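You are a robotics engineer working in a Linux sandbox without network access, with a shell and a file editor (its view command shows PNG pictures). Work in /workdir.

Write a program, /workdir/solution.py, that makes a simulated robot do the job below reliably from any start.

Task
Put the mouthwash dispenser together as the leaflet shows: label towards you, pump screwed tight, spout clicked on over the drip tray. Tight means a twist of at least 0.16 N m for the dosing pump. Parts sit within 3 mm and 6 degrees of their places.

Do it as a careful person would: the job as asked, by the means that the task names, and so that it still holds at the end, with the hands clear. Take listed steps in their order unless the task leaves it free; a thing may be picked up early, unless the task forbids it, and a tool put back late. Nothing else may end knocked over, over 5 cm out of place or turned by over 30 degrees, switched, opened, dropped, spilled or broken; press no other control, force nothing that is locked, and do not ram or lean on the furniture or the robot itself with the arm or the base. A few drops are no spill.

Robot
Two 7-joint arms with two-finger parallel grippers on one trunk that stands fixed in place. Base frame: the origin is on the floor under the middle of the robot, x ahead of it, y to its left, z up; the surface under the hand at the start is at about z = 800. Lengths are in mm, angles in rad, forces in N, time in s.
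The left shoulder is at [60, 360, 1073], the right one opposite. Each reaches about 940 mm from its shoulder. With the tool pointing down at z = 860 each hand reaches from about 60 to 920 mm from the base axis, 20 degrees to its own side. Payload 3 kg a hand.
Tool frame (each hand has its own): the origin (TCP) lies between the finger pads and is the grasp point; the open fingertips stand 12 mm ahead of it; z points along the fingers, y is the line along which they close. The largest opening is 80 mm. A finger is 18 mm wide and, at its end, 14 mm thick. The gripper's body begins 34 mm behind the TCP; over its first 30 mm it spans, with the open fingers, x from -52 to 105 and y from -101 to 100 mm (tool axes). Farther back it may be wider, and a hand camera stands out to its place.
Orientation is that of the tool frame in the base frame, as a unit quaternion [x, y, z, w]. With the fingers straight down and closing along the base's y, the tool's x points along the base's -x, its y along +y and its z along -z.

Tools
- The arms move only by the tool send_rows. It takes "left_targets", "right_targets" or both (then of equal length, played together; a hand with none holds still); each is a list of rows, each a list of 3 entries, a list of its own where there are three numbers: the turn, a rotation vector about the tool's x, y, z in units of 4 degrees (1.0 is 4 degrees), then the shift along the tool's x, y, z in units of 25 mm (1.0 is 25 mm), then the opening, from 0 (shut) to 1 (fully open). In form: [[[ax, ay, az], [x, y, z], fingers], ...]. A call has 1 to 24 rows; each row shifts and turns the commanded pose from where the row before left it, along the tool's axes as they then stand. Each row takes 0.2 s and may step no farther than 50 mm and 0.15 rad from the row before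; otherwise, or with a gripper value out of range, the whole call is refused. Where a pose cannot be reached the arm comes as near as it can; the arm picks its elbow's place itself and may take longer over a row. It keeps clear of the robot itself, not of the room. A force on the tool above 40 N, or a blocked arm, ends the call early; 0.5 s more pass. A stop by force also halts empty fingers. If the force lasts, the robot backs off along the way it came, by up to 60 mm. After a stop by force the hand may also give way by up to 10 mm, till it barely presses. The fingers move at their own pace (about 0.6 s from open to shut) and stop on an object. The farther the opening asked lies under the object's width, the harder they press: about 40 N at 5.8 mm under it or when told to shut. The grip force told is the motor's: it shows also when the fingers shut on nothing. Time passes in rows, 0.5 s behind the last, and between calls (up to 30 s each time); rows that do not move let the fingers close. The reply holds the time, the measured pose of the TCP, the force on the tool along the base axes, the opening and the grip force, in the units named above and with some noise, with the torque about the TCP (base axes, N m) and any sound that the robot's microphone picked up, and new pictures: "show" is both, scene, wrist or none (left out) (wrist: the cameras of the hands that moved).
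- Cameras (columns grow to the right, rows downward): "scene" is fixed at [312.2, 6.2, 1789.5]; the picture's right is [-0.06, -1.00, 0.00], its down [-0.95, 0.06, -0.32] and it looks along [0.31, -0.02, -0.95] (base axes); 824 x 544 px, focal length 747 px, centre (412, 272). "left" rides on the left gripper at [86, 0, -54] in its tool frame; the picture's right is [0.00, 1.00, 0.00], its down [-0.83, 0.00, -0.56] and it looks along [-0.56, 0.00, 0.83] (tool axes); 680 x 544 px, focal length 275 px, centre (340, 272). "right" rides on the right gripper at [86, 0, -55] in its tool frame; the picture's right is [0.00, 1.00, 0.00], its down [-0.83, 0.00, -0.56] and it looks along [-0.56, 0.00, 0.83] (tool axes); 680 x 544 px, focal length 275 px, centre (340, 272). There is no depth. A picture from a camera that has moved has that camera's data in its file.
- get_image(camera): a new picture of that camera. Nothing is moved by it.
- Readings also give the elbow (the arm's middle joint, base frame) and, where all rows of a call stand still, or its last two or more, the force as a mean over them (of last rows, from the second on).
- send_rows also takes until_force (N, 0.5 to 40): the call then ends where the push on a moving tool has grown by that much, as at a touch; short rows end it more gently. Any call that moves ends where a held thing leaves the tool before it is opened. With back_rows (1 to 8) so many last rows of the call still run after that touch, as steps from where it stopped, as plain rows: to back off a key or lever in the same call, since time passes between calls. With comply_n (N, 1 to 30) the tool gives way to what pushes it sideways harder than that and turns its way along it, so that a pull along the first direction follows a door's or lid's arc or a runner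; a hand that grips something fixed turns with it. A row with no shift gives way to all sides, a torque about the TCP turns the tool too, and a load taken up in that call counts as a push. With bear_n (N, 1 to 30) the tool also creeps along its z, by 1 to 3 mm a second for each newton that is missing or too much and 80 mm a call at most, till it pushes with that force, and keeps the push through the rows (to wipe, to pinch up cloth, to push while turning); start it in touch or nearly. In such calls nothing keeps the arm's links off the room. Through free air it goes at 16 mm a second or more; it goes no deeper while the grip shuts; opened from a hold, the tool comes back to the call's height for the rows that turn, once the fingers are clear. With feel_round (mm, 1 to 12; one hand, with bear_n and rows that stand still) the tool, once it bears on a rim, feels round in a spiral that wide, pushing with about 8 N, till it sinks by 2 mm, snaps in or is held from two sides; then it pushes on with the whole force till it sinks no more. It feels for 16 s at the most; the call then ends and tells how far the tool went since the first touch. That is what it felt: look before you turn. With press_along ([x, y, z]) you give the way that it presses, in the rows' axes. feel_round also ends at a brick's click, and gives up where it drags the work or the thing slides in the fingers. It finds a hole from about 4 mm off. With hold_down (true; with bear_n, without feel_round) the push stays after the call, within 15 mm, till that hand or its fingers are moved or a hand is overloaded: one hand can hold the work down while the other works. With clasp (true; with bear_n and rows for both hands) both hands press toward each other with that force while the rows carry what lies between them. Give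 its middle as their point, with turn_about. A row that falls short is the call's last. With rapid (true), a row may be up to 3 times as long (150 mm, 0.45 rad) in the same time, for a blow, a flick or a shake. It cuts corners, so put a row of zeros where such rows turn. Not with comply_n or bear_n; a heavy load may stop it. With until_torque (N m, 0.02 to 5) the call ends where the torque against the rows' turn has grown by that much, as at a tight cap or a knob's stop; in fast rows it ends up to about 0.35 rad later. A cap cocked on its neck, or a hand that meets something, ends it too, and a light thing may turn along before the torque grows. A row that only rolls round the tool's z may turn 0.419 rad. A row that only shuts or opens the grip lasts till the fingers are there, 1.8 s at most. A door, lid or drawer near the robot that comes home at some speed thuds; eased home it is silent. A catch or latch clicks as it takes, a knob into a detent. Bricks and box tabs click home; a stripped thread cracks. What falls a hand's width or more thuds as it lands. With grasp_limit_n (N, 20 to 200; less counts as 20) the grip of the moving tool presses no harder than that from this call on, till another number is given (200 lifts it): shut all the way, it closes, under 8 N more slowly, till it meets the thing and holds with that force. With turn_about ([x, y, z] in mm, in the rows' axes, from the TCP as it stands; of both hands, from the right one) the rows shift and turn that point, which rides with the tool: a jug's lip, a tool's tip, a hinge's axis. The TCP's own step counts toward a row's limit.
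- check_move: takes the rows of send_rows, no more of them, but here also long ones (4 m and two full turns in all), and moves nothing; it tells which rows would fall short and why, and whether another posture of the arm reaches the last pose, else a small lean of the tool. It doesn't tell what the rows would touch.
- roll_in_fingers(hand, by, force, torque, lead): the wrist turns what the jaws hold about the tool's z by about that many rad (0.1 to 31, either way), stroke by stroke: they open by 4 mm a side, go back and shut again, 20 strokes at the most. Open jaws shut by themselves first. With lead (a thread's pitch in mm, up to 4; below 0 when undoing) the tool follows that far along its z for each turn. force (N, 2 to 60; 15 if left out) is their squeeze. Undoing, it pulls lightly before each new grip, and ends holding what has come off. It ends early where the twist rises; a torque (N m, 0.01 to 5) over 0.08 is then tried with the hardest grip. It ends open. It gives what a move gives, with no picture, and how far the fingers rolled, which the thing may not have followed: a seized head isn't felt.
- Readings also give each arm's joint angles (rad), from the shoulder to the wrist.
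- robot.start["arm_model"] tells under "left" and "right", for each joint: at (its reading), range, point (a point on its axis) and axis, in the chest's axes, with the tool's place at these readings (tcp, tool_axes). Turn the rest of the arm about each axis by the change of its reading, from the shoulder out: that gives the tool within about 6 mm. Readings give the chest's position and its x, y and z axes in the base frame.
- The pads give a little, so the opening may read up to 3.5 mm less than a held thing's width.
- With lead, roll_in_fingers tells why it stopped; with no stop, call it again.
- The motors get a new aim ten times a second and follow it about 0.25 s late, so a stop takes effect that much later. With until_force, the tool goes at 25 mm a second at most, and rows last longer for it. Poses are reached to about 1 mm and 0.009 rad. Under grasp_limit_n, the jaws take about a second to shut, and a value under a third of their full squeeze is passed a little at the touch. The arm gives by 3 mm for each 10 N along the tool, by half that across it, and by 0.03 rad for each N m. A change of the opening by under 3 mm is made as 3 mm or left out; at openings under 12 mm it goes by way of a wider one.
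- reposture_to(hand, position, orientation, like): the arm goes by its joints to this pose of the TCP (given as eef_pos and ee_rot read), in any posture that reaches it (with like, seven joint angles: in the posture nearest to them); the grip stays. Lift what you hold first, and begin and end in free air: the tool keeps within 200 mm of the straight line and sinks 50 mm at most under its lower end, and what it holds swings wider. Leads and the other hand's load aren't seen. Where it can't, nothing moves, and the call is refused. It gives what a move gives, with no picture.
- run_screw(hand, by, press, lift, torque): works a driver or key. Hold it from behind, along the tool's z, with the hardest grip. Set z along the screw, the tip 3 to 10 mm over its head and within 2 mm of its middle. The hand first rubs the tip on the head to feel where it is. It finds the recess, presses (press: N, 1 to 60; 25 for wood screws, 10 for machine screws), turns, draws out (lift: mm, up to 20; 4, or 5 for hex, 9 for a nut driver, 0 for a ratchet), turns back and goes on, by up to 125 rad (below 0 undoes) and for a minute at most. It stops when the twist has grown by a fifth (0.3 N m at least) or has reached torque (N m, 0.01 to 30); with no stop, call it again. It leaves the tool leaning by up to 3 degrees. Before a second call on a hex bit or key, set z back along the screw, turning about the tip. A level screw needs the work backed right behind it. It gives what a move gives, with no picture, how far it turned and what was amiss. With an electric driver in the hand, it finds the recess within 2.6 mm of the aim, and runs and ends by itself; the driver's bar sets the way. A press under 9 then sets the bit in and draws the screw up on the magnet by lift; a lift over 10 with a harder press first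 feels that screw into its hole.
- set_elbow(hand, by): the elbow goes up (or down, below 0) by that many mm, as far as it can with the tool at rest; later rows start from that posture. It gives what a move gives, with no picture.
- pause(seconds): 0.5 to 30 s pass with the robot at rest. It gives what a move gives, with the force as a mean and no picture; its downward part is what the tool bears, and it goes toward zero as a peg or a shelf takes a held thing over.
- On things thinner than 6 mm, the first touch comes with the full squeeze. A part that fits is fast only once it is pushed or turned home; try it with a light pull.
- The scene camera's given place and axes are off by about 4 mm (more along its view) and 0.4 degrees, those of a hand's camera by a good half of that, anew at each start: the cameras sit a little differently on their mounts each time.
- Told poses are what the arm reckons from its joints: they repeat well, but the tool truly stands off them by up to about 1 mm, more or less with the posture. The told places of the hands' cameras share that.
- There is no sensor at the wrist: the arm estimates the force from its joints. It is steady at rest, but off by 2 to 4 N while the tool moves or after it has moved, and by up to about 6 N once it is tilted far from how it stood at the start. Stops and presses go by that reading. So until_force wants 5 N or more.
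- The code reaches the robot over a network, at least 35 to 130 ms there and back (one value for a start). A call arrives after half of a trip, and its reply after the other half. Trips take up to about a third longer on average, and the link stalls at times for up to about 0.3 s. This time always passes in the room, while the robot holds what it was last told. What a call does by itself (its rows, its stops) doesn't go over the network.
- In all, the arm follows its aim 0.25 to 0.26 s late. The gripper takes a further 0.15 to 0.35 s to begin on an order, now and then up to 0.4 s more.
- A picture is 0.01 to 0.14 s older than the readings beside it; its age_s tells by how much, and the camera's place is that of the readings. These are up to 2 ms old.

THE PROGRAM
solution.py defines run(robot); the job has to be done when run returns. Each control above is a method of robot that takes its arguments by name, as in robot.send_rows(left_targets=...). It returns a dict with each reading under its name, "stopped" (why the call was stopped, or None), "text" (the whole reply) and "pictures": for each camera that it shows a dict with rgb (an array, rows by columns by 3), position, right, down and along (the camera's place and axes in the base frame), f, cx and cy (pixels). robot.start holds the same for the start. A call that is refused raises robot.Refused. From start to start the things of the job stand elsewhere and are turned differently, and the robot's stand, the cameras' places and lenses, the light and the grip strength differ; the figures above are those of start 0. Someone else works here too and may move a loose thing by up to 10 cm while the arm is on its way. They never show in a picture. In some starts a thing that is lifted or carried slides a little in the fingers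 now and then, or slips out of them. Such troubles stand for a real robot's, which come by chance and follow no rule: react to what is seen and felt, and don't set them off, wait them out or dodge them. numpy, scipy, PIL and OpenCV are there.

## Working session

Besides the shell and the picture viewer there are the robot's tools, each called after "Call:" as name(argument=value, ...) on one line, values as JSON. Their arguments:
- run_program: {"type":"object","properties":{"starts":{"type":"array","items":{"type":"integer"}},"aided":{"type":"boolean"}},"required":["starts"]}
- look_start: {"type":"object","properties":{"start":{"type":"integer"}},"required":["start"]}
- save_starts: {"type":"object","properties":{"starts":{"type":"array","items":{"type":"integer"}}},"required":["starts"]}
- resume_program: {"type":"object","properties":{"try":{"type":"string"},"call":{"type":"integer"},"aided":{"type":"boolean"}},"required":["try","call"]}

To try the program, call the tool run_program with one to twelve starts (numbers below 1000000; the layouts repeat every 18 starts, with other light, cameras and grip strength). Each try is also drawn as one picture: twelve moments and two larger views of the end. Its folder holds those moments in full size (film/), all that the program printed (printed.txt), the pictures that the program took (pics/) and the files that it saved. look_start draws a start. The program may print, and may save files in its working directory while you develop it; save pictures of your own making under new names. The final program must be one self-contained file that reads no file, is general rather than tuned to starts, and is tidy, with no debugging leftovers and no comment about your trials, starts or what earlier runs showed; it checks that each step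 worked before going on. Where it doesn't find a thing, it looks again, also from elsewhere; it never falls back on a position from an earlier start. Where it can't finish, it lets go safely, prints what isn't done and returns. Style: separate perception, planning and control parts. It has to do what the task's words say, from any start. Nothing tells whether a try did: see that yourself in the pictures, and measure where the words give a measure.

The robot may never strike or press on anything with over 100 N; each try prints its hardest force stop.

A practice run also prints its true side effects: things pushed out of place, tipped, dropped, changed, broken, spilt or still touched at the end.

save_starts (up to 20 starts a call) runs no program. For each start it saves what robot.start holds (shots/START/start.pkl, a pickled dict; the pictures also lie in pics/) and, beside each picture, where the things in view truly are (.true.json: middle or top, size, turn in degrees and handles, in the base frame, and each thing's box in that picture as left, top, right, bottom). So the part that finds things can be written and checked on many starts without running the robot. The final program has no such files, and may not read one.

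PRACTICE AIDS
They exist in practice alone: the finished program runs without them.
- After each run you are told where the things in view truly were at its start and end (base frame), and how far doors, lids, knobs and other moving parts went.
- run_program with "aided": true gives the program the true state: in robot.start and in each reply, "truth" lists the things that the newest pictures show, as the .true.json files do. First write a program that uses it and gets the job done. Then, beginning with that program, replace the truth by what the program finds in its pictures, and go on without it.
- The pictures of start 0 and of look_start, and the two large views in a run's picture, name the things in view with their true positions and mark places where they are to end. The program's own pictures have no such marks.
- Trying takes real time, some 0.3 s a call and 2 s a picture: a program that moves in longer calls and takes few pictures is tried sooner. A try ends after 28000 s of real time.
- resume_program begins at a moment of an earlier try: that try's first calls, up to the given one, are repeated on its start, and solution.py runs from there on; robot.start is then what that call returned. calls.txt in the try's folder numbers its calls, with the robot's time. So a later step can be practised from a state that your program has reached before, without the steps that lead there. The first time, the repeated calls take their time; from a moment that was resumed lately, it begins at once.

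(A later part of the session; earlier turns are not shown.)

```bash
cd /workdir && wc -l src/*.py dev/*.py && cat src/a_geometry.py src/b_things.py
```

```text
   235 src/a_geometry.py
   138 src/b_things.py
   330 src/c_vision.py
   268 src/d_scene.py
   299 src/e_planning.py
   115 src/f_control.py
   371 src/g_task.py
    50 dev/base0.py
    18 dev/camoff.py
    19 dev/colours.py
     5 dev/d.py
    41 dev/e1.py
     9 dev/e10.py
    37 dev/e11.py
    52 dev/e2.py
    26 dev/e3.py
    19 dev/e4.py
    17 dev/e5.py
    16 dev/e6.py
    20 dev/e7.py
    15 dev/e8.py
    19 dev/e9.py
    52 dev/hook.py
    16 dev/layouts.py
    37 dev/lib.py
    29 dev/m_hand.py
    46 dev/m_parts.py
    30 dev/m_parts2.py
    52 dev/m_parts3.py
    19 dev/m_stand.py
    96 dev/meas.py
    16 dev/mont.py
     9 dev/show.py
    12 dev/t_cal.py
    12 dev/t_find.py
    13 dev/t_map.py
    19 dev/t_mc.py
    43 dev/t_plan.py
    20 dev/t_stand.py
    35 dev/t_why.py
    23 dev/t_why2.py
  2698 total
"""Assembles the mouthwash dispenser: tray, grate, bottle, pump and spout, in the leaflet's order.

Lengths are in mm, angles in rad, poses are 4x4 matrices in the base frame unless named otherwise.
"""
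import itertools
from dataclasses import dataclass, field

import cv2
import numpy as np
from scipy.linalg import block_diag
from scipy.spatial.transform import Rotation

# ======================================================================================
# Geometry
# ======================================================================================

X, Y, Z = np.eye(3)
DEG = np.pi / 180


def unit(v):
    v = np.asarray(v, float)
    return v / np.maximum(np.linalg.norm(v, axis=-1, keepdims=True), 1e-12)


def turn(vector):
    return cv2.Rodrigues(np.asarray(vector, float))[0]


def turn_vector(rot):
    return Rotation.from_matrix(rot).as_rotvec()


def turn_between(a, b):
    """The smallest rotation that takes direction a to direction b."""
    axis = np.cross(a, b)
    if np.linalg.norm(axis) < 1e-9:
        axis = np.cross(a, X if abs(a[0]) < 0.9 else Y)
    return turn(unit(axis) * angle_between(a, b))


def angle_between(a, b):
    return np.arccos(np.clip(np.dot(unit(a), unit(b)), -1, 1))


def wrap(angle, period=2 * np.pi):
    return (angle + period / 2) % period - period / 2


def pose(position=(0, 0, 0), rot=None):
    out = np.eye(4)
    out[:3, 3] = position
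    if rot is not None:
        out[:3, :3] = rot
    return out


def upright(position, yaw=0.0):
    return pose(position, turn(Z * yaw))


def inverse(T):
    return pose(-T[:3, :3].T @ T[:3, 3], T[:3, :3].T)


def carry(T, points):
    return np.asarray(points, float) @ T[:3, :3].T + T[:3, 3]


def shifted(T, by):
    return pose(T[:3, 3] + by, T[:3, :3])


def nudged(T, step, pivot=(0, 0, 0)):
    """T shifted by step[:3] and turned by step[3:] about its own point `pivot`."""
    centre = carry(T, pivot)
    rot = turn(step[3:6])
    return pose(centre + step[:3] + rot @ (T[:3, 3] - centre), rot @ T[:3, :3])


def blend(A, B, share):
    rot = A[:3, :3] @ turn(share * turn_vector(A[:3, :3].T @ B[:3, :3]))
    return pose(A[:3, 3] + share * (B[:3, 3] - A[:3, 3]), rot)


def apart(A, B):
    """Distance and angle between two poses."""
    cosine = (np.trace(A[:3, :3].T @ B[:3, :3]) - 1) / 2
    return np.linalg.norm(A[:3, 3] - B[:3, 3]), np.arccos(np.clip(cosine, -1, 1))


def yaw_of(T):
    return np.arctan2(T[1, 0] - T[0, 1], T[0, 0] + T[1, 1])


def tilt_of(T):
    return angle_between(T[:3, 2], Z)


def ring(half_x, half_y, z, radius=0.0, centre=(0, 0), steps=0):
    """A level rectangle, anticlockwise, each corner rounded in `steps` facets."""
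    points = []
    for k, (sx, sy) in enumerate(((1, 1), (-1, 1), (-1, -1), (1, -1))):
        for a in (k + np.linspace(0, 1, steps + 1)) * np.pi / 2:
            points.append((centre[0] + sx * (half_x - radius) + radius * np.cos(a),
                           centre[1] + sy * (half_y - radius) + radius * np.sin(a), z))
    return np.array(points)


def tower(profile, centre=(0, 0), steps=0):
    """A stack of square rings from (half width, height, corner radius) triples."""
    return np.array([ring(half, half, z, radius, centre, steps) for half, z, radius in profile])


def pillow(half_x, half_y, low, high, fillet, centre=(0, 0)):
    """A box with rounded edges."""
    slopes = np.linspace(0, np.pi / 2, 4)
    levels = [(low + fillet, a - np.pi / 2) for a in slopes] + [(high - fillet, a) for a in slopes]
    return np.array([ring(half_x - fillet * (1 - np.cos(a)), half_y - fillet * (1 - np.cos(a)),
                          z + fillet * np.sin(a), fillet * np.cos(a) + 0.01, centre, 3) for z, a in levels])


def block(low, high):
    half, centre = np.subtract(high, low) / 2, np.add(high, low) / 2
    return np.array([ring(half[0], half[1], z, centre=centre) for z in (low[2], high[2])])


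def lathe(profile, centre=(0, 0), facets=24):
    a = np.arange(facets) * 2 * np.pi / facets
    return np.array([np.c_[centre[0] + r * np.cos(a), centre[1] + r * np.sin(a), np.full(facets, z)]
                     for r, z in profile])


class Shape:
    """A surface made of stacks of rings: its triangles, and points along edges that may show."""

    def __init__(self, stacks, lines=(), pitch=2.0):
        triangles, edges = [], []
        for rings in stacks:
            lids = [np.broadcast_to(r.mean(0), r.shape)[None] for r in (rings[0], rings[-1])]
            rings = np.concatenate([lids[0], rings, lids[1]])
            after = np.roll(rings, -1, 1)
            a, b, c, d = rings[:-1], after[:-1], after[1:], rings[1:]
            normal = unit(np.cross(c - a, d - b))
            triangles += [np.stack(t, 2).reshape(-1, 3, 3) for t in ((a, b, c), (a, c, d))]
            edges.append(np.stack([a[1:], b[1:], normal[:-1], normal[1:]], 2).reshape(-1, 4, 3))
            edges.append(np.stack([a, d, np.roll(normal, 1, 1), normal], 2).reshape(-1, 4, 3))
        triangles, edges = np.concatenate(triangles), np.concatenate(edges)
        area = np.cross(triangles[:, 1] - triangles[:, 0], triangles[:, 2] - triangles[:, 0])
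        self.triangles = triangles[np.linalg.norm(area, axis=1) > 1e-3]
        bend = np.sum(edges[:, 2] * edges[:, 3], 1)
        whole = np.linalg.norm(edges[:, 2:], axis=2).min(1) > 0.5
        keep = whole & (bend < 0.9999) & (np.linalg.norm(edges[:, 1] - edges[:, 0], axis=1) > 0.05)
        drawn = np.array([(p, q, n, n) for p, q, n in lines], float).reshape(-1, 4, 3)
        edges = np.concatenate([edges[keep], drawn])
        crease = np.r_[bend[keep] < np.cos(40 * DEG), np.ones(len(drawn), bool)]
        length = np.linalg.norm(edges[:, 1] - edges[:, 0], axis=1)
        count = np.maximum(1, np.round(length / pitch)).astype(int)
        edge = np.repeat(np.arange(len(edges)), count)
        share = (np.arange(len(edge)) - (np.cumsum(count) - count)[edge] + 0.5) / count[edge]
        self.points = edges[edge, 0] + share[:, None] * (edges[edge, 1] - edges[edge, 0])
        self.tangents = unit(edges[edge, 1] - edges[edge, 0])
        self.normals = edges[edge, 2:]
        self.crease = crease[edge]
        self.lengths = (length / count)[edge]
        self.corners = np.unique(self.triangles.reshape(-1, 3).round(3), axis=0)
        self.middle = (self.corners.min(0) + self.corners.max(0)) / 2
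        self.radius = np.linalg.norm(self.corners - self.middle, axis=1).max()

    def hides(self, eye, points, slack=0.4):
        """Which of the points lie behind this shape as seen from the eye (all in its frame)."""
        rays = points - eye
        reach = np.linalg.norm(rays, axis=1)
        off_axis = np.linalg.norm(np.cross(rays, self.middle - eye), axis=1) / reach
        near = np.flatnonzero(off_axis < self.radius)
        corners = self.triangles - eye
        spans = np.cross(corners[:, [1, 2, 0]], corners[:, [2, 0, 1]])
        volume = np.sum(spans[:, 0] * corners[:, 0], 1)
        facing = volume < -1e-6
        spans = (spans[facing] / volume[facing, None, None]).astype(np.float32)
        a, b, c = (spans[:, k] @ rays[near].T.astype(np.float32) for k in range(3))
        inside = (np.minimum(np.minimum(a, b), c) > -1e-6) & (a + b + c > 1 + slack / reach[near])
        hidden = np.zeros(len(points), bool)
        hidden[near] = inside.any(0)
        return hidden

    def showing(self, eye):
        """Indices of the edge points that are outline or crease from the eye, and not hidden."""
        facing = np.einsum("nkj,nj->nk", self.normals, eye - self.points) > 0
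        index = np.flatnonzero((facing[:, 0] != facing[:, 1]) | (self.crease & facing.any(1)))
        return index[~self.hides(eye, self.points[index])]


class Boxes:
    """Solid boxes for keeping clear; the arrays may have leading axes for many poses."""

    def __init__(self, centres, axes, halves):
        self.centres, self.axes, self.halves = centres, axes, halves

    @classmethod
    def spanning(cls, *spans):
        low, high = np.array(spans, float).transpose(1, 0, 2)
        return cls((low + high) / 2, np.tile(np.eye(3), (len(low), 1, 1)), (high - low) / 2)

    @classmethod
    def cylinder(cls, radius, low, high, centre=(0, 0)):
        half = (radius, radius * np.tan(np.pi / 8), (high - low) / 2)
        axes = np.array([turn(Z * k * np.pi / 4) for k in range(4)])
        return cls(np.tile((*centre, (low + high) / 2), (4, 1)), axes, np.tile(half, (4, 1)))

    def __add__(self, other):
        return Boxes(np.concatenate([self.centres, other.centres], -2),
                     np.concatenate([self.axes, other.axes], -3), np.concatenate([self.halves, other.halves]))

    def at(self, T):
        rot = T[..., None, :3, :3]
        return Boxes((rot @ self.centres[..., None])[..., 0] + T[..., None, :3, 3], rot @ self.axes, self.halves)

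    def gap(self, fixed, enough=25.0):
        """For each pose, a lower bound of the distance to the fixed boxes, `enough` at the most."""
        centres = self.centres.reshape(-1, len(self.halves), 3)
        axes = self.axes.reshape(-1, len(self.halves), 3, 3)
        extent = (np.abs(axes) @ self.halves[..., None])[..., 0]
        fixed_extent = (np.abs(fixed.axes) @ fixed.halves[..., None])[..., 0]
        between = np.abs(centres[:, :, None] - fixed.centres) - extent[:, :, None] - fixed_extent
        n, i, j = np.nonzero(between.max(-1) < enough)
        own, other = axes[n, i].transpose(0, 2, 1), fixed.axes[j].transpose(0, 2, 1)
        crossed = unit(np.cross(own[:, :, None], other[:, None]).reshape(-1, 9, 3))
        ways = np.concatenate([own, other, crossed], 1)
        split = (np.abs(ways @ (fixed.centres[j] - centres[n, i])[..., None])
                 - np.abs(ways @ axes[n, i]) @ self.halves[i, :, None]
                 - np.abs(ways @ fixed.axes[j]) @ fixed.halves[j, :, None])
        gaps = np.full(len(centres), enough)
        np.minimum.at(gaps, n, split.max(axis=(1, 2), initial=-np.inf))
        return gaps


# ======================================================================================
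# The things of the job, each in its own frame with z up as it stands in the dispenser
# ======================================================================================

@dataclass(eq=False)
class Kind:
    name: str
    shape: Shape
    boxes: Boxes
    colour: str = "pale"                                  # teal, green, slate or pale
    rests: list = field(default_factory=lambda: [np.eye(3)])  # how it can lie, the usual way first
    symmetry: int = 1                                     # like positions about z; 0 if it is round
    lookalikes: list = field(default_factory=list)        # own poses that a fit may be taken in by
    slots: list = field(default_factory=list)             # openings that show from above


def socket(centre_y, inner, top):
    return tower([(inner + 4.1, 14, 0), (inner + 4.1, top, 0), (inner + 2, top, 0),
                  (inner, top - 2, 0), (inner, 14.01, 0)], (0, centre_y))


def walls(inner, outer, low, high, centre_y=0):
    spans = [((-outer, inner, low), (outer, outer, high)), ((-outer, -outer, low), (outer, -inner, high)),
             ((inner, -outer, low), (outer, outer, high)), ((-outer, -outer, low), (-inner, outer, high))]
    return Boxes.spanning(*spans).at(pose((0, centre_y, 0)))


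def tipped(axis, degrees):
    return turn(axis * degrees * DEG)


BOARD_HALF, BOARD_TOP = np.array([135, 290]), 9
RAILS = [((-100, y - 3.8, BOARD_TOP), (-40, y + 3.8, 16)) for y in (-185, -155)]
HOLDER_AT, PEG_AT = (48.5, -229), (80, -60.5)
HOLDER = Shape([lathe([(13, BOARD_TOP), (13, 115), (9.3, 115), (9.3, 20)], HOLDER_AT, 12)], pitch=4)
BOARD = Kind(
    "board",
    Shape([pillow(*BOARD_HALF, 0, BOARD_TOP, 1.5), *(block(*rail) for rail in RAILS),
           lathe([(13, BOARD_TOP), (13, 115), (9.3, 115), (9.3, 20)], HOLDER_AT),
           lathe([(7.8, BOARD_TOP), (7.8, 14), (3.6, 14), (3.6, 23)], PEG_AT, 12)], pitch=6),
    Boxes.spanning(((-135, -290, 0), (135, 290, BOARD_TOP)), *RAILS)
    + Boxes.cylinder(14, 0, 115, HOLDER_AT) + Boxes.cylinder(8, 0, 23, PEG_AT), colour="slate")

# Round the board: the table, the leaflet on its easel, the wall, and the zones where other things are kept.
LEAFLET_FOOT, LEAFLET_HALF = 146, 212
SURROUNDINGS = (
    Boxes.spanning(((-500, -900, -50), (400, 900, 0)), ((335, -900, 0), (400, 900, 900)),
                   ((140, 245, 0), (400, 420, 150)), ((-5, 420, 0), (160, 900, 100)),
                   ((160, 420, 0), (400, 900, 275)), ((210, -375, 0), (400, -245, 118)),
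                   ((135, -900, 0), (400, -380, 72)))
    + Boxes.spanning(((0, -LEAFLET_HALF, 0), (200, LEAFLET_HALF, 330))).at(pose((LEAFLET_FOOT, 0, 0), tipped(Y, 35))))

STAND_ON_BOARD = pose((-40, 0, BOARD_TOP))
STAND = Kind(
    "stand",
    Shape([pillow(42, 78, 0, 14, 3.5), socket(36, 26.7, 42), socket(-36, 28.7, 20)], pitch=4),
    Boxes.spanning(((-42, -78, 0), (42, 78, 14))) + walls(26.7, 30.8, 14, 42, 36) + walls(28.7, 32.8, 14, 20, -36))

POSTS = [(np.minimum(a, b), np.maximum(a, b)) for a, b in
         (((24.8 * x, 24.8 * y, 4), (18.2 * x, 18.2 * y, 15)) for x in (1, -1) for y in (1, -1))]
TRAY = Kind(
    "tray",
    Shape([tower([(26.9, 0, 0.1), (27.9, 1, 1), (27.9, 21, 1), (27.6, 21.7, 0.7), (26.9, 22, 0.1),
                  (25.3, 22, 0.01), (24.8, 21.5, 0.01), (24.8, 4, 0.01)], steps=2),
           *(block(*post) for post in POSTS)]),
    Boxes.spanning(((-28, -28, 0), (28, 28, 4)), *POSTS) + walls(24.8, 28, 0, 22),
    colour="teal", symmetry=4, rests=[np.eye(3), tipped(Y, 180), tipped(Y, 90)])

SLOTS = [np.array([(-17.8, y - 1.1, 2.8), (15.8, y - 1.1, 2.8), (15.8, y + 1.1, 2.8), (-17.8, y + 1.1, 2.8)])
         for y in range(-18, 19, 6)]
PLATE, TAB = ((-24.4, -24.4, 0), (24.4, 24.4, 2.8)), ((19.6, -12, 2.8), (22.2, 12, 22))
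GRATE = Kind(
    "grate",
    Shape([block(*PLATE), block(*TAB)], [(slot[k - 1], slot[k], Z) for slot in SLOTS for k in range(4)]),
    Boxes.spanning(PLATE, TAB),
    rests=[np.eye(3), tipped(Y, 156.5)], slots=SLOTS,
    lookalikes=[pose((0, 6, 0)), pose((0, -6, 0)), upright((-2, 0, 0), np.pi)])

LABEL = np.array([(-26, y, z) for y in np.linspace(-13, 13, 5) for z in np.linspace(48, 72, 5)])
BOTTLE = Kind(
    "bottle",
    Shape([tower([(24.4, 0, 5.5), (25.9, 2, 6.5), (25.9, 84, 6.5), (23.5, 89, 8), (13.6, 97, 13.3)], steps=4),
           lathe([(13.3, 96), (13.3, 113), (10.5, 113), (10.5, 97.1)])], pitch=3),
    Boxes.spanning(((-26, -26, 0), (26, 26, 88)), ((-19, -19, 88), (19, 19, 94))) + Boxes.cylinder(13.3, 94, 113),
    colour="green", symmetry=4, rests=[np.eye(3), tipped(Y, 90)])

PUMP = Kind(
    "pump",
    Shape([lathe([(2.6, 0), (2.6, 53.5), (8.1, 65.5), (8.1, 102), (15.2, 102), (15.2, 88), (17.7, 88),
                  (17.7, 105), (7, 105), (7, 114), (4, 114), (4, 124)], facets=20)]),
    Boxes.spanning(((-2.6, -2.6, 0), (2.6, 2.6, 54)), ((-7, -7, 54), (7, 7, 114)), ((-4, -4, 114), (4, 4, 124)))
    + Boxes.cylinder(17.5, 88, 105),
    symmetry=0, rests=[tipped(Y, 80.3), tipped(Y, 87), tipped(Y, 74)])

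SPOUT = Kind(
    "spout",
    Shape([lathe([(8, 0), (8, 11), (15, 11), (15, 20.5), (13.5, 22)]), pillow(30, 5.1, 14, 20, 1.2, (40, 0)),
           lathe([(2.6, 7), (2.6, 14.1)], (65, 0), 8)]),
    Boxes.spanning(((-7, -7, 0), (7, 7, 11)), ((12, -5, 14), (70, 5, 20)), ((62, -3, 7), (68, 3, 14)))
    + Boxes.cylinder(15, 11, 22),
    colour="teal", rests=[tipped(Y, 7), tipped(Y, 181), tipped(X, 58), tipped(X, -58)],
    lookalikes=[nudged(np.eye(4), (0, 0, 0, *(axis * 8 * DEG)), (0, 0, 17)) for axis in (X, -X, Y, -Y)])

PARTS = [TRAY, GRATE, BOTTLE, PUMP, SPOUT]

# Each part's seat: what it sits on, and its place in the frame of that.
SEATS = {TRAY: (STAND, (0, -36, 14)), GRATE: (TRAY, (0, 0, 15)), BOTTLE: (STAND, (0, 36, 14)),
         PUMP: (BOTTLE, (0, 0, 11)), SPOUT: (PUMP, (0, 0, 114))}
THREAD_PITCH, THREAD_LENGTH = 3.0, 6.0

# The hand, in the tool frame. A finger is given as it stands when the hand is shut.
FULL_OPENING = 80.0
FINGER = Shape([np.array([ring(half, (outer - inner) / 2, z, centre=(0, (outer + inner) / 2)) for half, inner, outer, z
                          in ((12, 6, 29, -36), (10.5, 4, 17, -10), (10, -0.8, 16, -8), (10, -0.8, 15, 13))])])
PALM = Shape([block((-19, -104, -100), (19, 104, -33))], pitch=50)
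FINGER_BOXES = Boxes.spanning(((-9, 0, -9), (9, 14.5, 12)), ((-10, 4, -20), (10, 21, -9)),
                              ((-11, 8, -34), (11, 27, -20)))
HAND_BOXES = Boxes.spanning(((-23, -103, -64), (23, 102, -34)), ((-32, -105, -150), (32, 102, -64)),
                            ((-52, -17, -84), (-23, 17, -44)), ((74, -17, -82), (108, 17, -44)),
                            ((23, -8, -108), (80, 8, -66)), ((-46, -46, -260), (46, 46, -100)))


def finger_poses(opening):
    return [upright((0, opening / 2, 0)), upright((0, -opening / 2, 0), np.pi)]


def finger_boxes(opening):
    one, other = finger_poses(opening)
    return FINGER_BOXES.at(one) + FINGER_BOXES.at(other)


def resting(kind, rot, place, floor):
    """The pose of a thing so turned, with its middle over the place and its lowest point on the floor."""
    position = np.r_[place[:2], 0] - rot @ kind.shape.middle
    position[2] = floor - (kind.shape.corners @ rot[2]).min()
    return pose(position, rot)
```

```bash
cd /workdir && cat src/c_vision.py
```

```text
# ======================================================================================
# Perception: fitting known shapes to the pictures of the hand cameras
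# ======================================================================================

class Lens:
    """Where a hand's camera sits in the tool frame: as told, and as found by calibration."""

    def __init__(self, told):
        self.told = told
        self.mount = told


def camera_pose(picture):
    u, _, vt = np.linalg.svd(np.array([picture["right"], picture["down"], picture["along"]], float).T)
    return pose(picture["position"], u @ vt)


def soft(value, low, high):
    return np.clip((value - low) / (high - low), 0, 1)


class View:
    """A hand camera's picture, with the tool pose and the opening at which it was taken."""

    def __init__(self, picture, tcp, opening, lens):
        self.lens, self.focal = lens, float(picture["f"])
        self.centre = np.array([picture["cx"], picture["cy"]]) - 0.5
        self.tool = pose(tcp, camera_pose(picture)[:3, :3] @ lens.told[:3, :3].T)
        self.covers = [(PALM, self.tool)] + [(FINGER, self.tool @ T) for T in finger_poses(opening)]
        self.rgb = np.asarray(picture["rgb"])[..., :3]
        self.size = np.array(self.rgb.shape[1::-1])
        level = np.log(cv2.GaussianBlur(self.rgb.astype(np.float32), (0, 0), 0.7) + 20)
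        self.features = np.dstack([level.mean(2), level[..., 0] - level[..., 1], level[..., 2] - level[..., 1]])
        steps = np.linalg.norm(self.features[::4, 2:] - self.features[::4, :-2], axis=2) / 2
        self.faint = 0.012 + 1.5 * float(np.median(steps))

    @property
    def camera(self):
        return self.tool @ self.lens.mount

    def project(self, points):
        """Pixels and depths of points in the base frame."""
        local = carry(inverse(self.camera), points)
        depth = local[..., 2]
        return local[..., :2] / np.maximum(depth, 1)[..., None] * self.focal + self.centre, depth

    def sees(self, points, covers=()):
        pixels, depth = self.project(points)
        seen = (depth > 20) & (pixels > 3).all(1) & (pixels < self.size - 4).all(1)
        for shape, T in [*self.covers, *covers]:
            local = inverse(T)
            seen[seen] = ~shape.hides(carry(local, self.camera[:3, 3]), carry(local, points[seen]))
        return seen

    def colour_map(self, colour):
        """How much each pixel looks like a teal, green, slate or pale thing."""
        light, red, blue = cv2.split(self.features)
        if colour == "teal":
            return soft(-red, 0.3, 0.55) * soft(blue, -0.04, 0.04)
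        if colour == "green":
            return soft(-red, 0.15, 0.35) * soft(-blue, -0.02, 0.08)
        if colour == "slate":
            return soft(blue - red, 0.0, 0.28)
        return light - (red + blue) / 3 + np.minimum(np.minimum(red, blue), 0)

    def edges(self, shape, T, covers=()):
        """The edge points of a shape that this view should show."""
        index = shape.showing(carry(inverse(T), self.camera[:3, 3]))
        points = carry(T, shape.points[index])
        seen = self.sees(points, covers)
        index, points = index[seen], points[seen]
        pixels = self.project(points)[0]
        along = (self.project(points + 0.1 * shape.tangents[index] @ T[:3, :3].T)[0] - pixels) * 10
        lengths = np.linalg.norm(along, axis=1) * shape.lengths[index]
        return Edges(points, pixels, unit(along) @ np.array([[0, 1], [-1, 0]]), lengths)

    def match(self, edges, spread):
        """Offset to the likeliest picture edge across each model edge, and that edge's strength from 0 to 1."""
        if not len(edges.points):
            return np.zeros(0), np.zeros(0)
        reach = np.ceil(2 * spread + 2)
        offsets = np.arange(-reach, reach + 0.1, 0.5)
        line = edges.pixels[:, None] + offsets[:, None] * edges.normals[:, None]
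        along = edges.normals[:, None, ::-1] * (1.5, -1.5)
        left, middle, right = (cv2.remap(self.features, (line + k * along).astype(np.float32), None, cv2.INTER_CUBIC,
                                         borderMode=cv2.BORDER_REPLICATE) for k in (-1, 0, 1))
        profile = (left + middle + right) / 3
        slope = np.linalg.norm(profile[:, 2:] - profile[:, :-2], axis=2)
        askew = np.linalg.norm(right - left, axis=2)[:, 2:-2] / 3
        before, peak, after, offsets = slope[:, :-2], slope[:, 1:-1], slope[:, 2:], offsets[2:-2]
        strength = peak ** 2 / (peak ** 2 + self.faint ** 2 + 4 * askew ** 2) * ((peak >= before) & (peak > after))
        rows = np.arange(len(peak))
        best = np.argmax(strength * np.sqrt(peak) * np.exp(-offsets ** 2 / (2 * spread ** 2)), axis=1)
        before, peak, after = before[rows, best], peak[rows, best], after[rows, best]
        fine = 0.5 * (before - after) / np.minimum(before - 2 * peak + after, -1e-9)
        return offsets[best] + 0.5 * np.clip(fine, -0.5, 0.5), strength[rows, best]

    def colour_agreement(self, kind, T, covers):
        """Overlap between a coloured thing's silhouette and the pixels of its colour, from 0 to 1."""
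        triangles, depth = self.project(carry(T, kind.shape.triangles))
        low = np.clip(triangles.min(axis=(0, 1)) - 8, 0, self.size - 1).astype(int)
        high = np.clip(triangles.max(axis=(0, 1)) + 8, low + 1, self.size).astype(int)
        silhouette = np.zeros((high - low)[::-1], np.uint8)
        for corners in np.round((triangles[depth.min(1) > 10] - low) * 8).astype(np.int32):
            cv2.fillConvexPoly(silhouette, corners, 1, shift=3)
        near = cv2.dilate(silhouette, np.ones((13, 13), np.uint8))
        rows, columns = (k[::3] for k in np.nonzero(near))
        rays = np.c_[(np.c_[columns, rows] + low - self.centre) / self.focal, np.ones(len(rows))]
        seen = self.sees(carry(self.camera, rays * self.project(carry(T, kind.shape.middle))[1]), covers)
        inside = silhouette[rows, columns][seen]
        found = self.colour_map(kind.colour)[rows + low[1], columns + low[0]][seen]
        return np.sum(inside * found) / max(np.sum(np.maximum(inside, found)), 1)


@dataclass
class Edges:
    points: np.ndarray
    pixels: np.ndarray
    normals: np.ndarray
    lengths: np.ndarray


class Body:
    """A shape to be fitted: its pose, how far it may be off (mm, rad; in the given axes) and what hides it."""

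    def __init__(self, shape, T, leeway, covers=(), axes=np.eye(3)):
        self.shape, self.pose, self.covers = shape, T, covers
        both = np.kron(np.eye(2), axes)
        self.stiffness = both @ np.diag(np.asarray(leeway, float) ** -2) @ both.T


def pixel_rates(view, edges):
    """How fast each edge point moves across its edge in the picture as it moves in the base frame."""
    local = carry(inverse(view.camera), edges.points)
    slant = -np.sum(edges.normals * local[:, :2], 1) / local[:, 2]
    return np.c_[edges.normals, slant] * (view.focal / local[:, 2:]) @ view.camera[:3, :3].T


def fit(bodies, views, spreads=(3, 2, 1.5, 1, 1), lenses=()):
    """Moves the bodies, and the lenses if any, till the model edges lie on the pictures' edges."""
    stiffness = block_diag(*(b.stiffness for b in bodies), *(LENS_STIFFNESS for _ in lenses))
    moved = np.zeros(len(stiffness))
    for spread in spreads:
        rates, misses, weights = [], [], []
        for (k, body), view in itertools.product(enumerate(bodies), views):
            edges = view.edges(body.shape, body.pose, body.covers)
            miss, strength = view.match(edges, spread)
            shift = pixel_rates(view, edges)
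            rate = np.zeros((len(miss), len(moved) // 6, 6))
            rate[:, k] = np.c_[shift, np.cross(edges.points - carry(body.pose, body.shape.middle), shift)]
            if view.lens in lenses:
                swing, axes = np.cross(edges.points - view.camera[:3, 3], shift), view.tool[:3, :3]
                rate[:, len(bodies) + lenses.index(view.lens)] = -np.c_[shift @ axes, swing @ axes]
            rates.append(rate.reshape(-1, len(moved)))
            misses.append(miss)
            weights.append(0.3 * strength * np.minimum(edges.lengths / 4, 1))
        rates, misses, weights = np.concatenate(rates), np.concatenate(misses), np.concatenate(weights)
        step = np.zeros(len(moved))
        for _ in range(5):
            trusted = rates.T * (weights / (1 + ((misses - rates @ step) / (0.7 * spread)) ** 2) ** 2)
            step = np.linalg.solve(trusted @ rates + stiffness, trusted @ misses - stiffness @ moved)
        moved += step
        for body, own in zip(bodies, step.reshape(-1, 6)):
            body.pose = nudged(body.pose, own, body.shape.middle)
        for lens, own in zip(lenses, step.reshape(-1, 6)[len(bodies):]):
            lens.mount = nudged(lens.mount, own)


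LENS_STIFFNESS = np.diag(np.array([3, 3, 3, 0.006, 0.006, 0.006]) ** -2)


def agreement(kind, T, views, covers=()):
    """How well the pictures bear out a pose, from 0 to 1; None if they would show too little of the thing."""
    scores, weights = [], []
    for view in views:
        edges = view.edges(kind.shape, T, covers)
        if edges.lengths.sum() < 60:
            continue
        miss, strength = view.match(edges, 1.0)
        score = np.average(strength * np.exp(-(miss / 1.3) ** 2), weights=edges.lengths)
        if kind.colour in ("teal", "green"):
            score = np.sqrt(score * view.colour_agreement(kind, T, covers))
        scores.append(score)
        weights.append(edges.lengths.sum())
    return np.average(scores, weights=weights) if scores else None


class EdgeMap:
    """Edge strength by direction round a point of the room, at about one pixel for each `grain` mm."""

    DIRECTIONS = 8

    def __init__(self, view, centre, radius, grain):
        pixel, depth = view.project(centre)
        native = view.focal / max(depth, 40)
        self.view, self.scale = view, min(1.0, 1 / (native * grain))
        self.low = np.clip(pixel - 2 * radius * native, 0, view.size - 40).astype(int)
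        high = np.clip(pixel + 2 * radius * native, self.low + 40, view.size).astype(int)
        patch = cv2.resize(view.features[self.low[1]:high[1], self.low[0]:high[0]], None,
                           fx=self.scale, fy=self.scale, interpolation=cv2.INTER_AREA)
        gx, gy = (cv2.Sobel(patch, -1, k, 1 - k, scale=1 / 8) for k in (1, 0))
        xx, yy, xy = np.sum(gx * gx, 2), np.sum(gy * gy, 2), np.sum(gx * gy, 2)
        energy = xx + yy + 1e-9
        strength = energy / (energy + (2 * view.faint) ** 2)
        maps = []
        for angle in np.arange(self.DIRECTIONS) * 2 * np.pi / self.DIRECTIONS:
            aligned = np.maximum(((xx - yy) * np.cos(angle) + 2 * xy * np.sin(angle)) / energy, 0)
            response = (strength * aligned ** 2).astype(np.float32)
            maps.append(np.pad(0.6 * cv2.dilate(response, None) + 0.4 * response, 1))
        self.maps = np.array(maps)

    def score(self, edges, shifts):
        """For each shift of the edges: the edge length found in the picture, and the length looked for."""
        every = slice(None, None, len(edges.points) // 150 + 1)
        pixels = self.view.project(edges.points[every] + shifts[:, None])[0]
        cells = np.clip((pixels - self.low + 0.5) * self.scale + 1, 0, np.array(self.maps.shape[:0:-1]) - 1).astype(int)
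        slant = np.arctan2(edges.normals[every, 1], edges.normals[every, 0])
        direction = np.round(slant / np.pi * self.DIRECTIONS).astype(int) % self.DIRECTIONS
        return self.maps[direction, cells[..., 1], cells[..., 0]] @ edges.lengths[every], edges.lengths[every].sum()


def search(shape, poses, shifts, views, covers=(), grain=1.0, count=3, distinct=10.0):
    """Of all the poses under all the shifts, the few distinct ones whose edges the pictures show best."""
    centre = np.mean([carry(T, shape.middle) for T in poses], axis=0)
    maps = [EdgeMap(view, centre, shape.radius + np.abs(shifts).max(), grain) for view in views]
    scores = []
    for T in poses:
        found, sought = zip(*(m.score(m.view.edges(shape, T, covers), shifts) for m in maps))
        scores.append(np.sum(found, axis=0) / (np.sum(sought) + 20))
    scores, best = np.array(scores), []
    for flat in np.argsort(-scores, axis=None)[:400]:
        k, j = np.unravel_index(flat, scores.shape)
        T = shifted(poses[k], shifts[j])
        if all(np.abs(carry(T, shape.corners) - carry(other, shape.corners)).max() > distinct for other in best):
            best.append(T)
        if len(best) == count:
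            break
    return best


def grid(reach, step, axes=(X, Y)):
    steps = np.arange(-(reach // step), reach // step + 1) * step
    return np.array([a * axes[0] + b * axes[1] for a in steps for b in steps])


def nearby(shape, T, view, covers, reach=6.0):
    """A pose, and those a little to the side of it whose edges the view shows best."""
    sight = carry(T, shape.middle) - view.camera[:3, 3]
    across = unit(np.cross(sight, view.camera[:3, 1]))
    shifts = grid(reach, np.linalg.norm(sight) / view.focal * 1.3, (across, unit(np.cross(sight, across))))
    return [T, *search(shape, [T], shifts, [view], covers, 0.5, 3, 2.0)]


def best_fit(kind, guesses, views, leeway, covers=(), axes=np.eye(3)):
    """Fits each guess, then the best one's lookalikes; gives the best pose and its agreement."""
    def settle(T):
        body = Body(kind.shape, T, leeway, covers, axes)
        fit([body], views)
        return body.pose, agreement(kind, body.pose, views, covers) or 0.0

    best = max(map(settle, guesses), key=lambda result: result[1])
    for _ in range(2 if kind.lookalikes else 0):
        rival = max((settle(best[0] @ T) for T in kind.lookalikes), key=lambda result: result[1])
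        if rival[1] <= best[1] + 0.005:
            break
        best = rival
    return best


def footprint(kind, cell):
    """A thing as it usually lies, seen from straight above: 1 on it, 0 round it and in its slots."""
    half = int((kind.shape.radius + 14) / cell)
    image = np.zeros((2 * half + 1,) * 2, np.float32)
    for polygons, value in ((kind.shape.triangles, 1), (kind.slots, 0)):
        for corners in polygons:
            flat = (corners - kind.shape.middle) @ kind.rests[0][:2].T / cell + half
            cv2.fillConvexPoly(image, np.round(flat * 16).astype(np.int32), value, shift=4)
    return image


def contrast(image, reach):
    return image - cv2.GaussianBlur(image, (0, 0), reach)


def blob_filter(image, margin):
    """A filter that is positive on a footprint and negative round it."""
    around = cv2.dilate(image, cv2.getStructuringElement(cv2.MORPH_ELLIPSE, (2 * margin + 1,) * 2)) - image
    return image / image.sum() - around / around.sum()


def level_grid(centre, half, cell, height):
    xs, ys = (np.arange(c - h, c + h, cell) for c, h in zip(centre, half))
    return np.stack([*np.meshgrid(xs, ys), np.full((len(ys), len(xs)), height)], -1)


def from_above(view, colour, ground, known=()):
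    """A view's colour map laid onto a level grid, and how well the view shows each cell past the known shapes."""
    pixels, depth = view.project(ground)
    pixels = pixels.astype(np.float32)
    free = np.ones(view.rgb.shape[:2], np.float32)
    for shape, T in [*view.covers, *known]:
        corners, distance = view.project(carry(T, shape.corners))
        if distance.max() > 5:
            cv2.fillConvexPoly(free, cv2.convexHull(np.clip(corners, -9999, 9999).astype(np.int32)), 0)
    seen = cv2.remap(cv2.erode(free, np.ones((5, 5))), pixels, None, cv2.INTER_NEAREST) * (depth > 20)
    flat = cv2.remap(view.colour_map(colour), pixels, None, cv2.INTER_LINEAR, borderMode=cv2.BORDER_REPLICATE)
    return flat, (seen * np.minimum(1, 300 / np.maximum(depth, 1)) ** 2).astype(np.float32)


def likeness(flat, kernel, yaws):
    """For each cell of a map from above: how well the filter fits there, and at which yaw."""
    hub = ((len(kernel) - 1) / 2,) * 2
    best, best_yaw = np.zeros_like(flat), np.zeros_like(flat)
    for yaw in yaws:
        turned = cv2.warpAffine(kernel, cv2.getRotationMatrix2D(hub, -yaw / DEG, 1), kernel.shape)
        response = cv2.filter2D(flat, -1, turned - turned.mean(), borderType=cv2.BORDER_REPLICATE)
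        best_yaw[response > best] = yaw
        best = np.maximum(best, response)
    return best, best_yaw


def peaks(response, ground, count):
    """The cells of the highest separate peaks."""
    response, found = response.copy(), []
    while len(found) < count and response.max() > 0.01:
        found.append(np.unravel_index(np.argmax(response), response.shape))
        response[np.linalg.norm(ground - ground[found[-1]], axis=2) < 35] = 0
    return found
```

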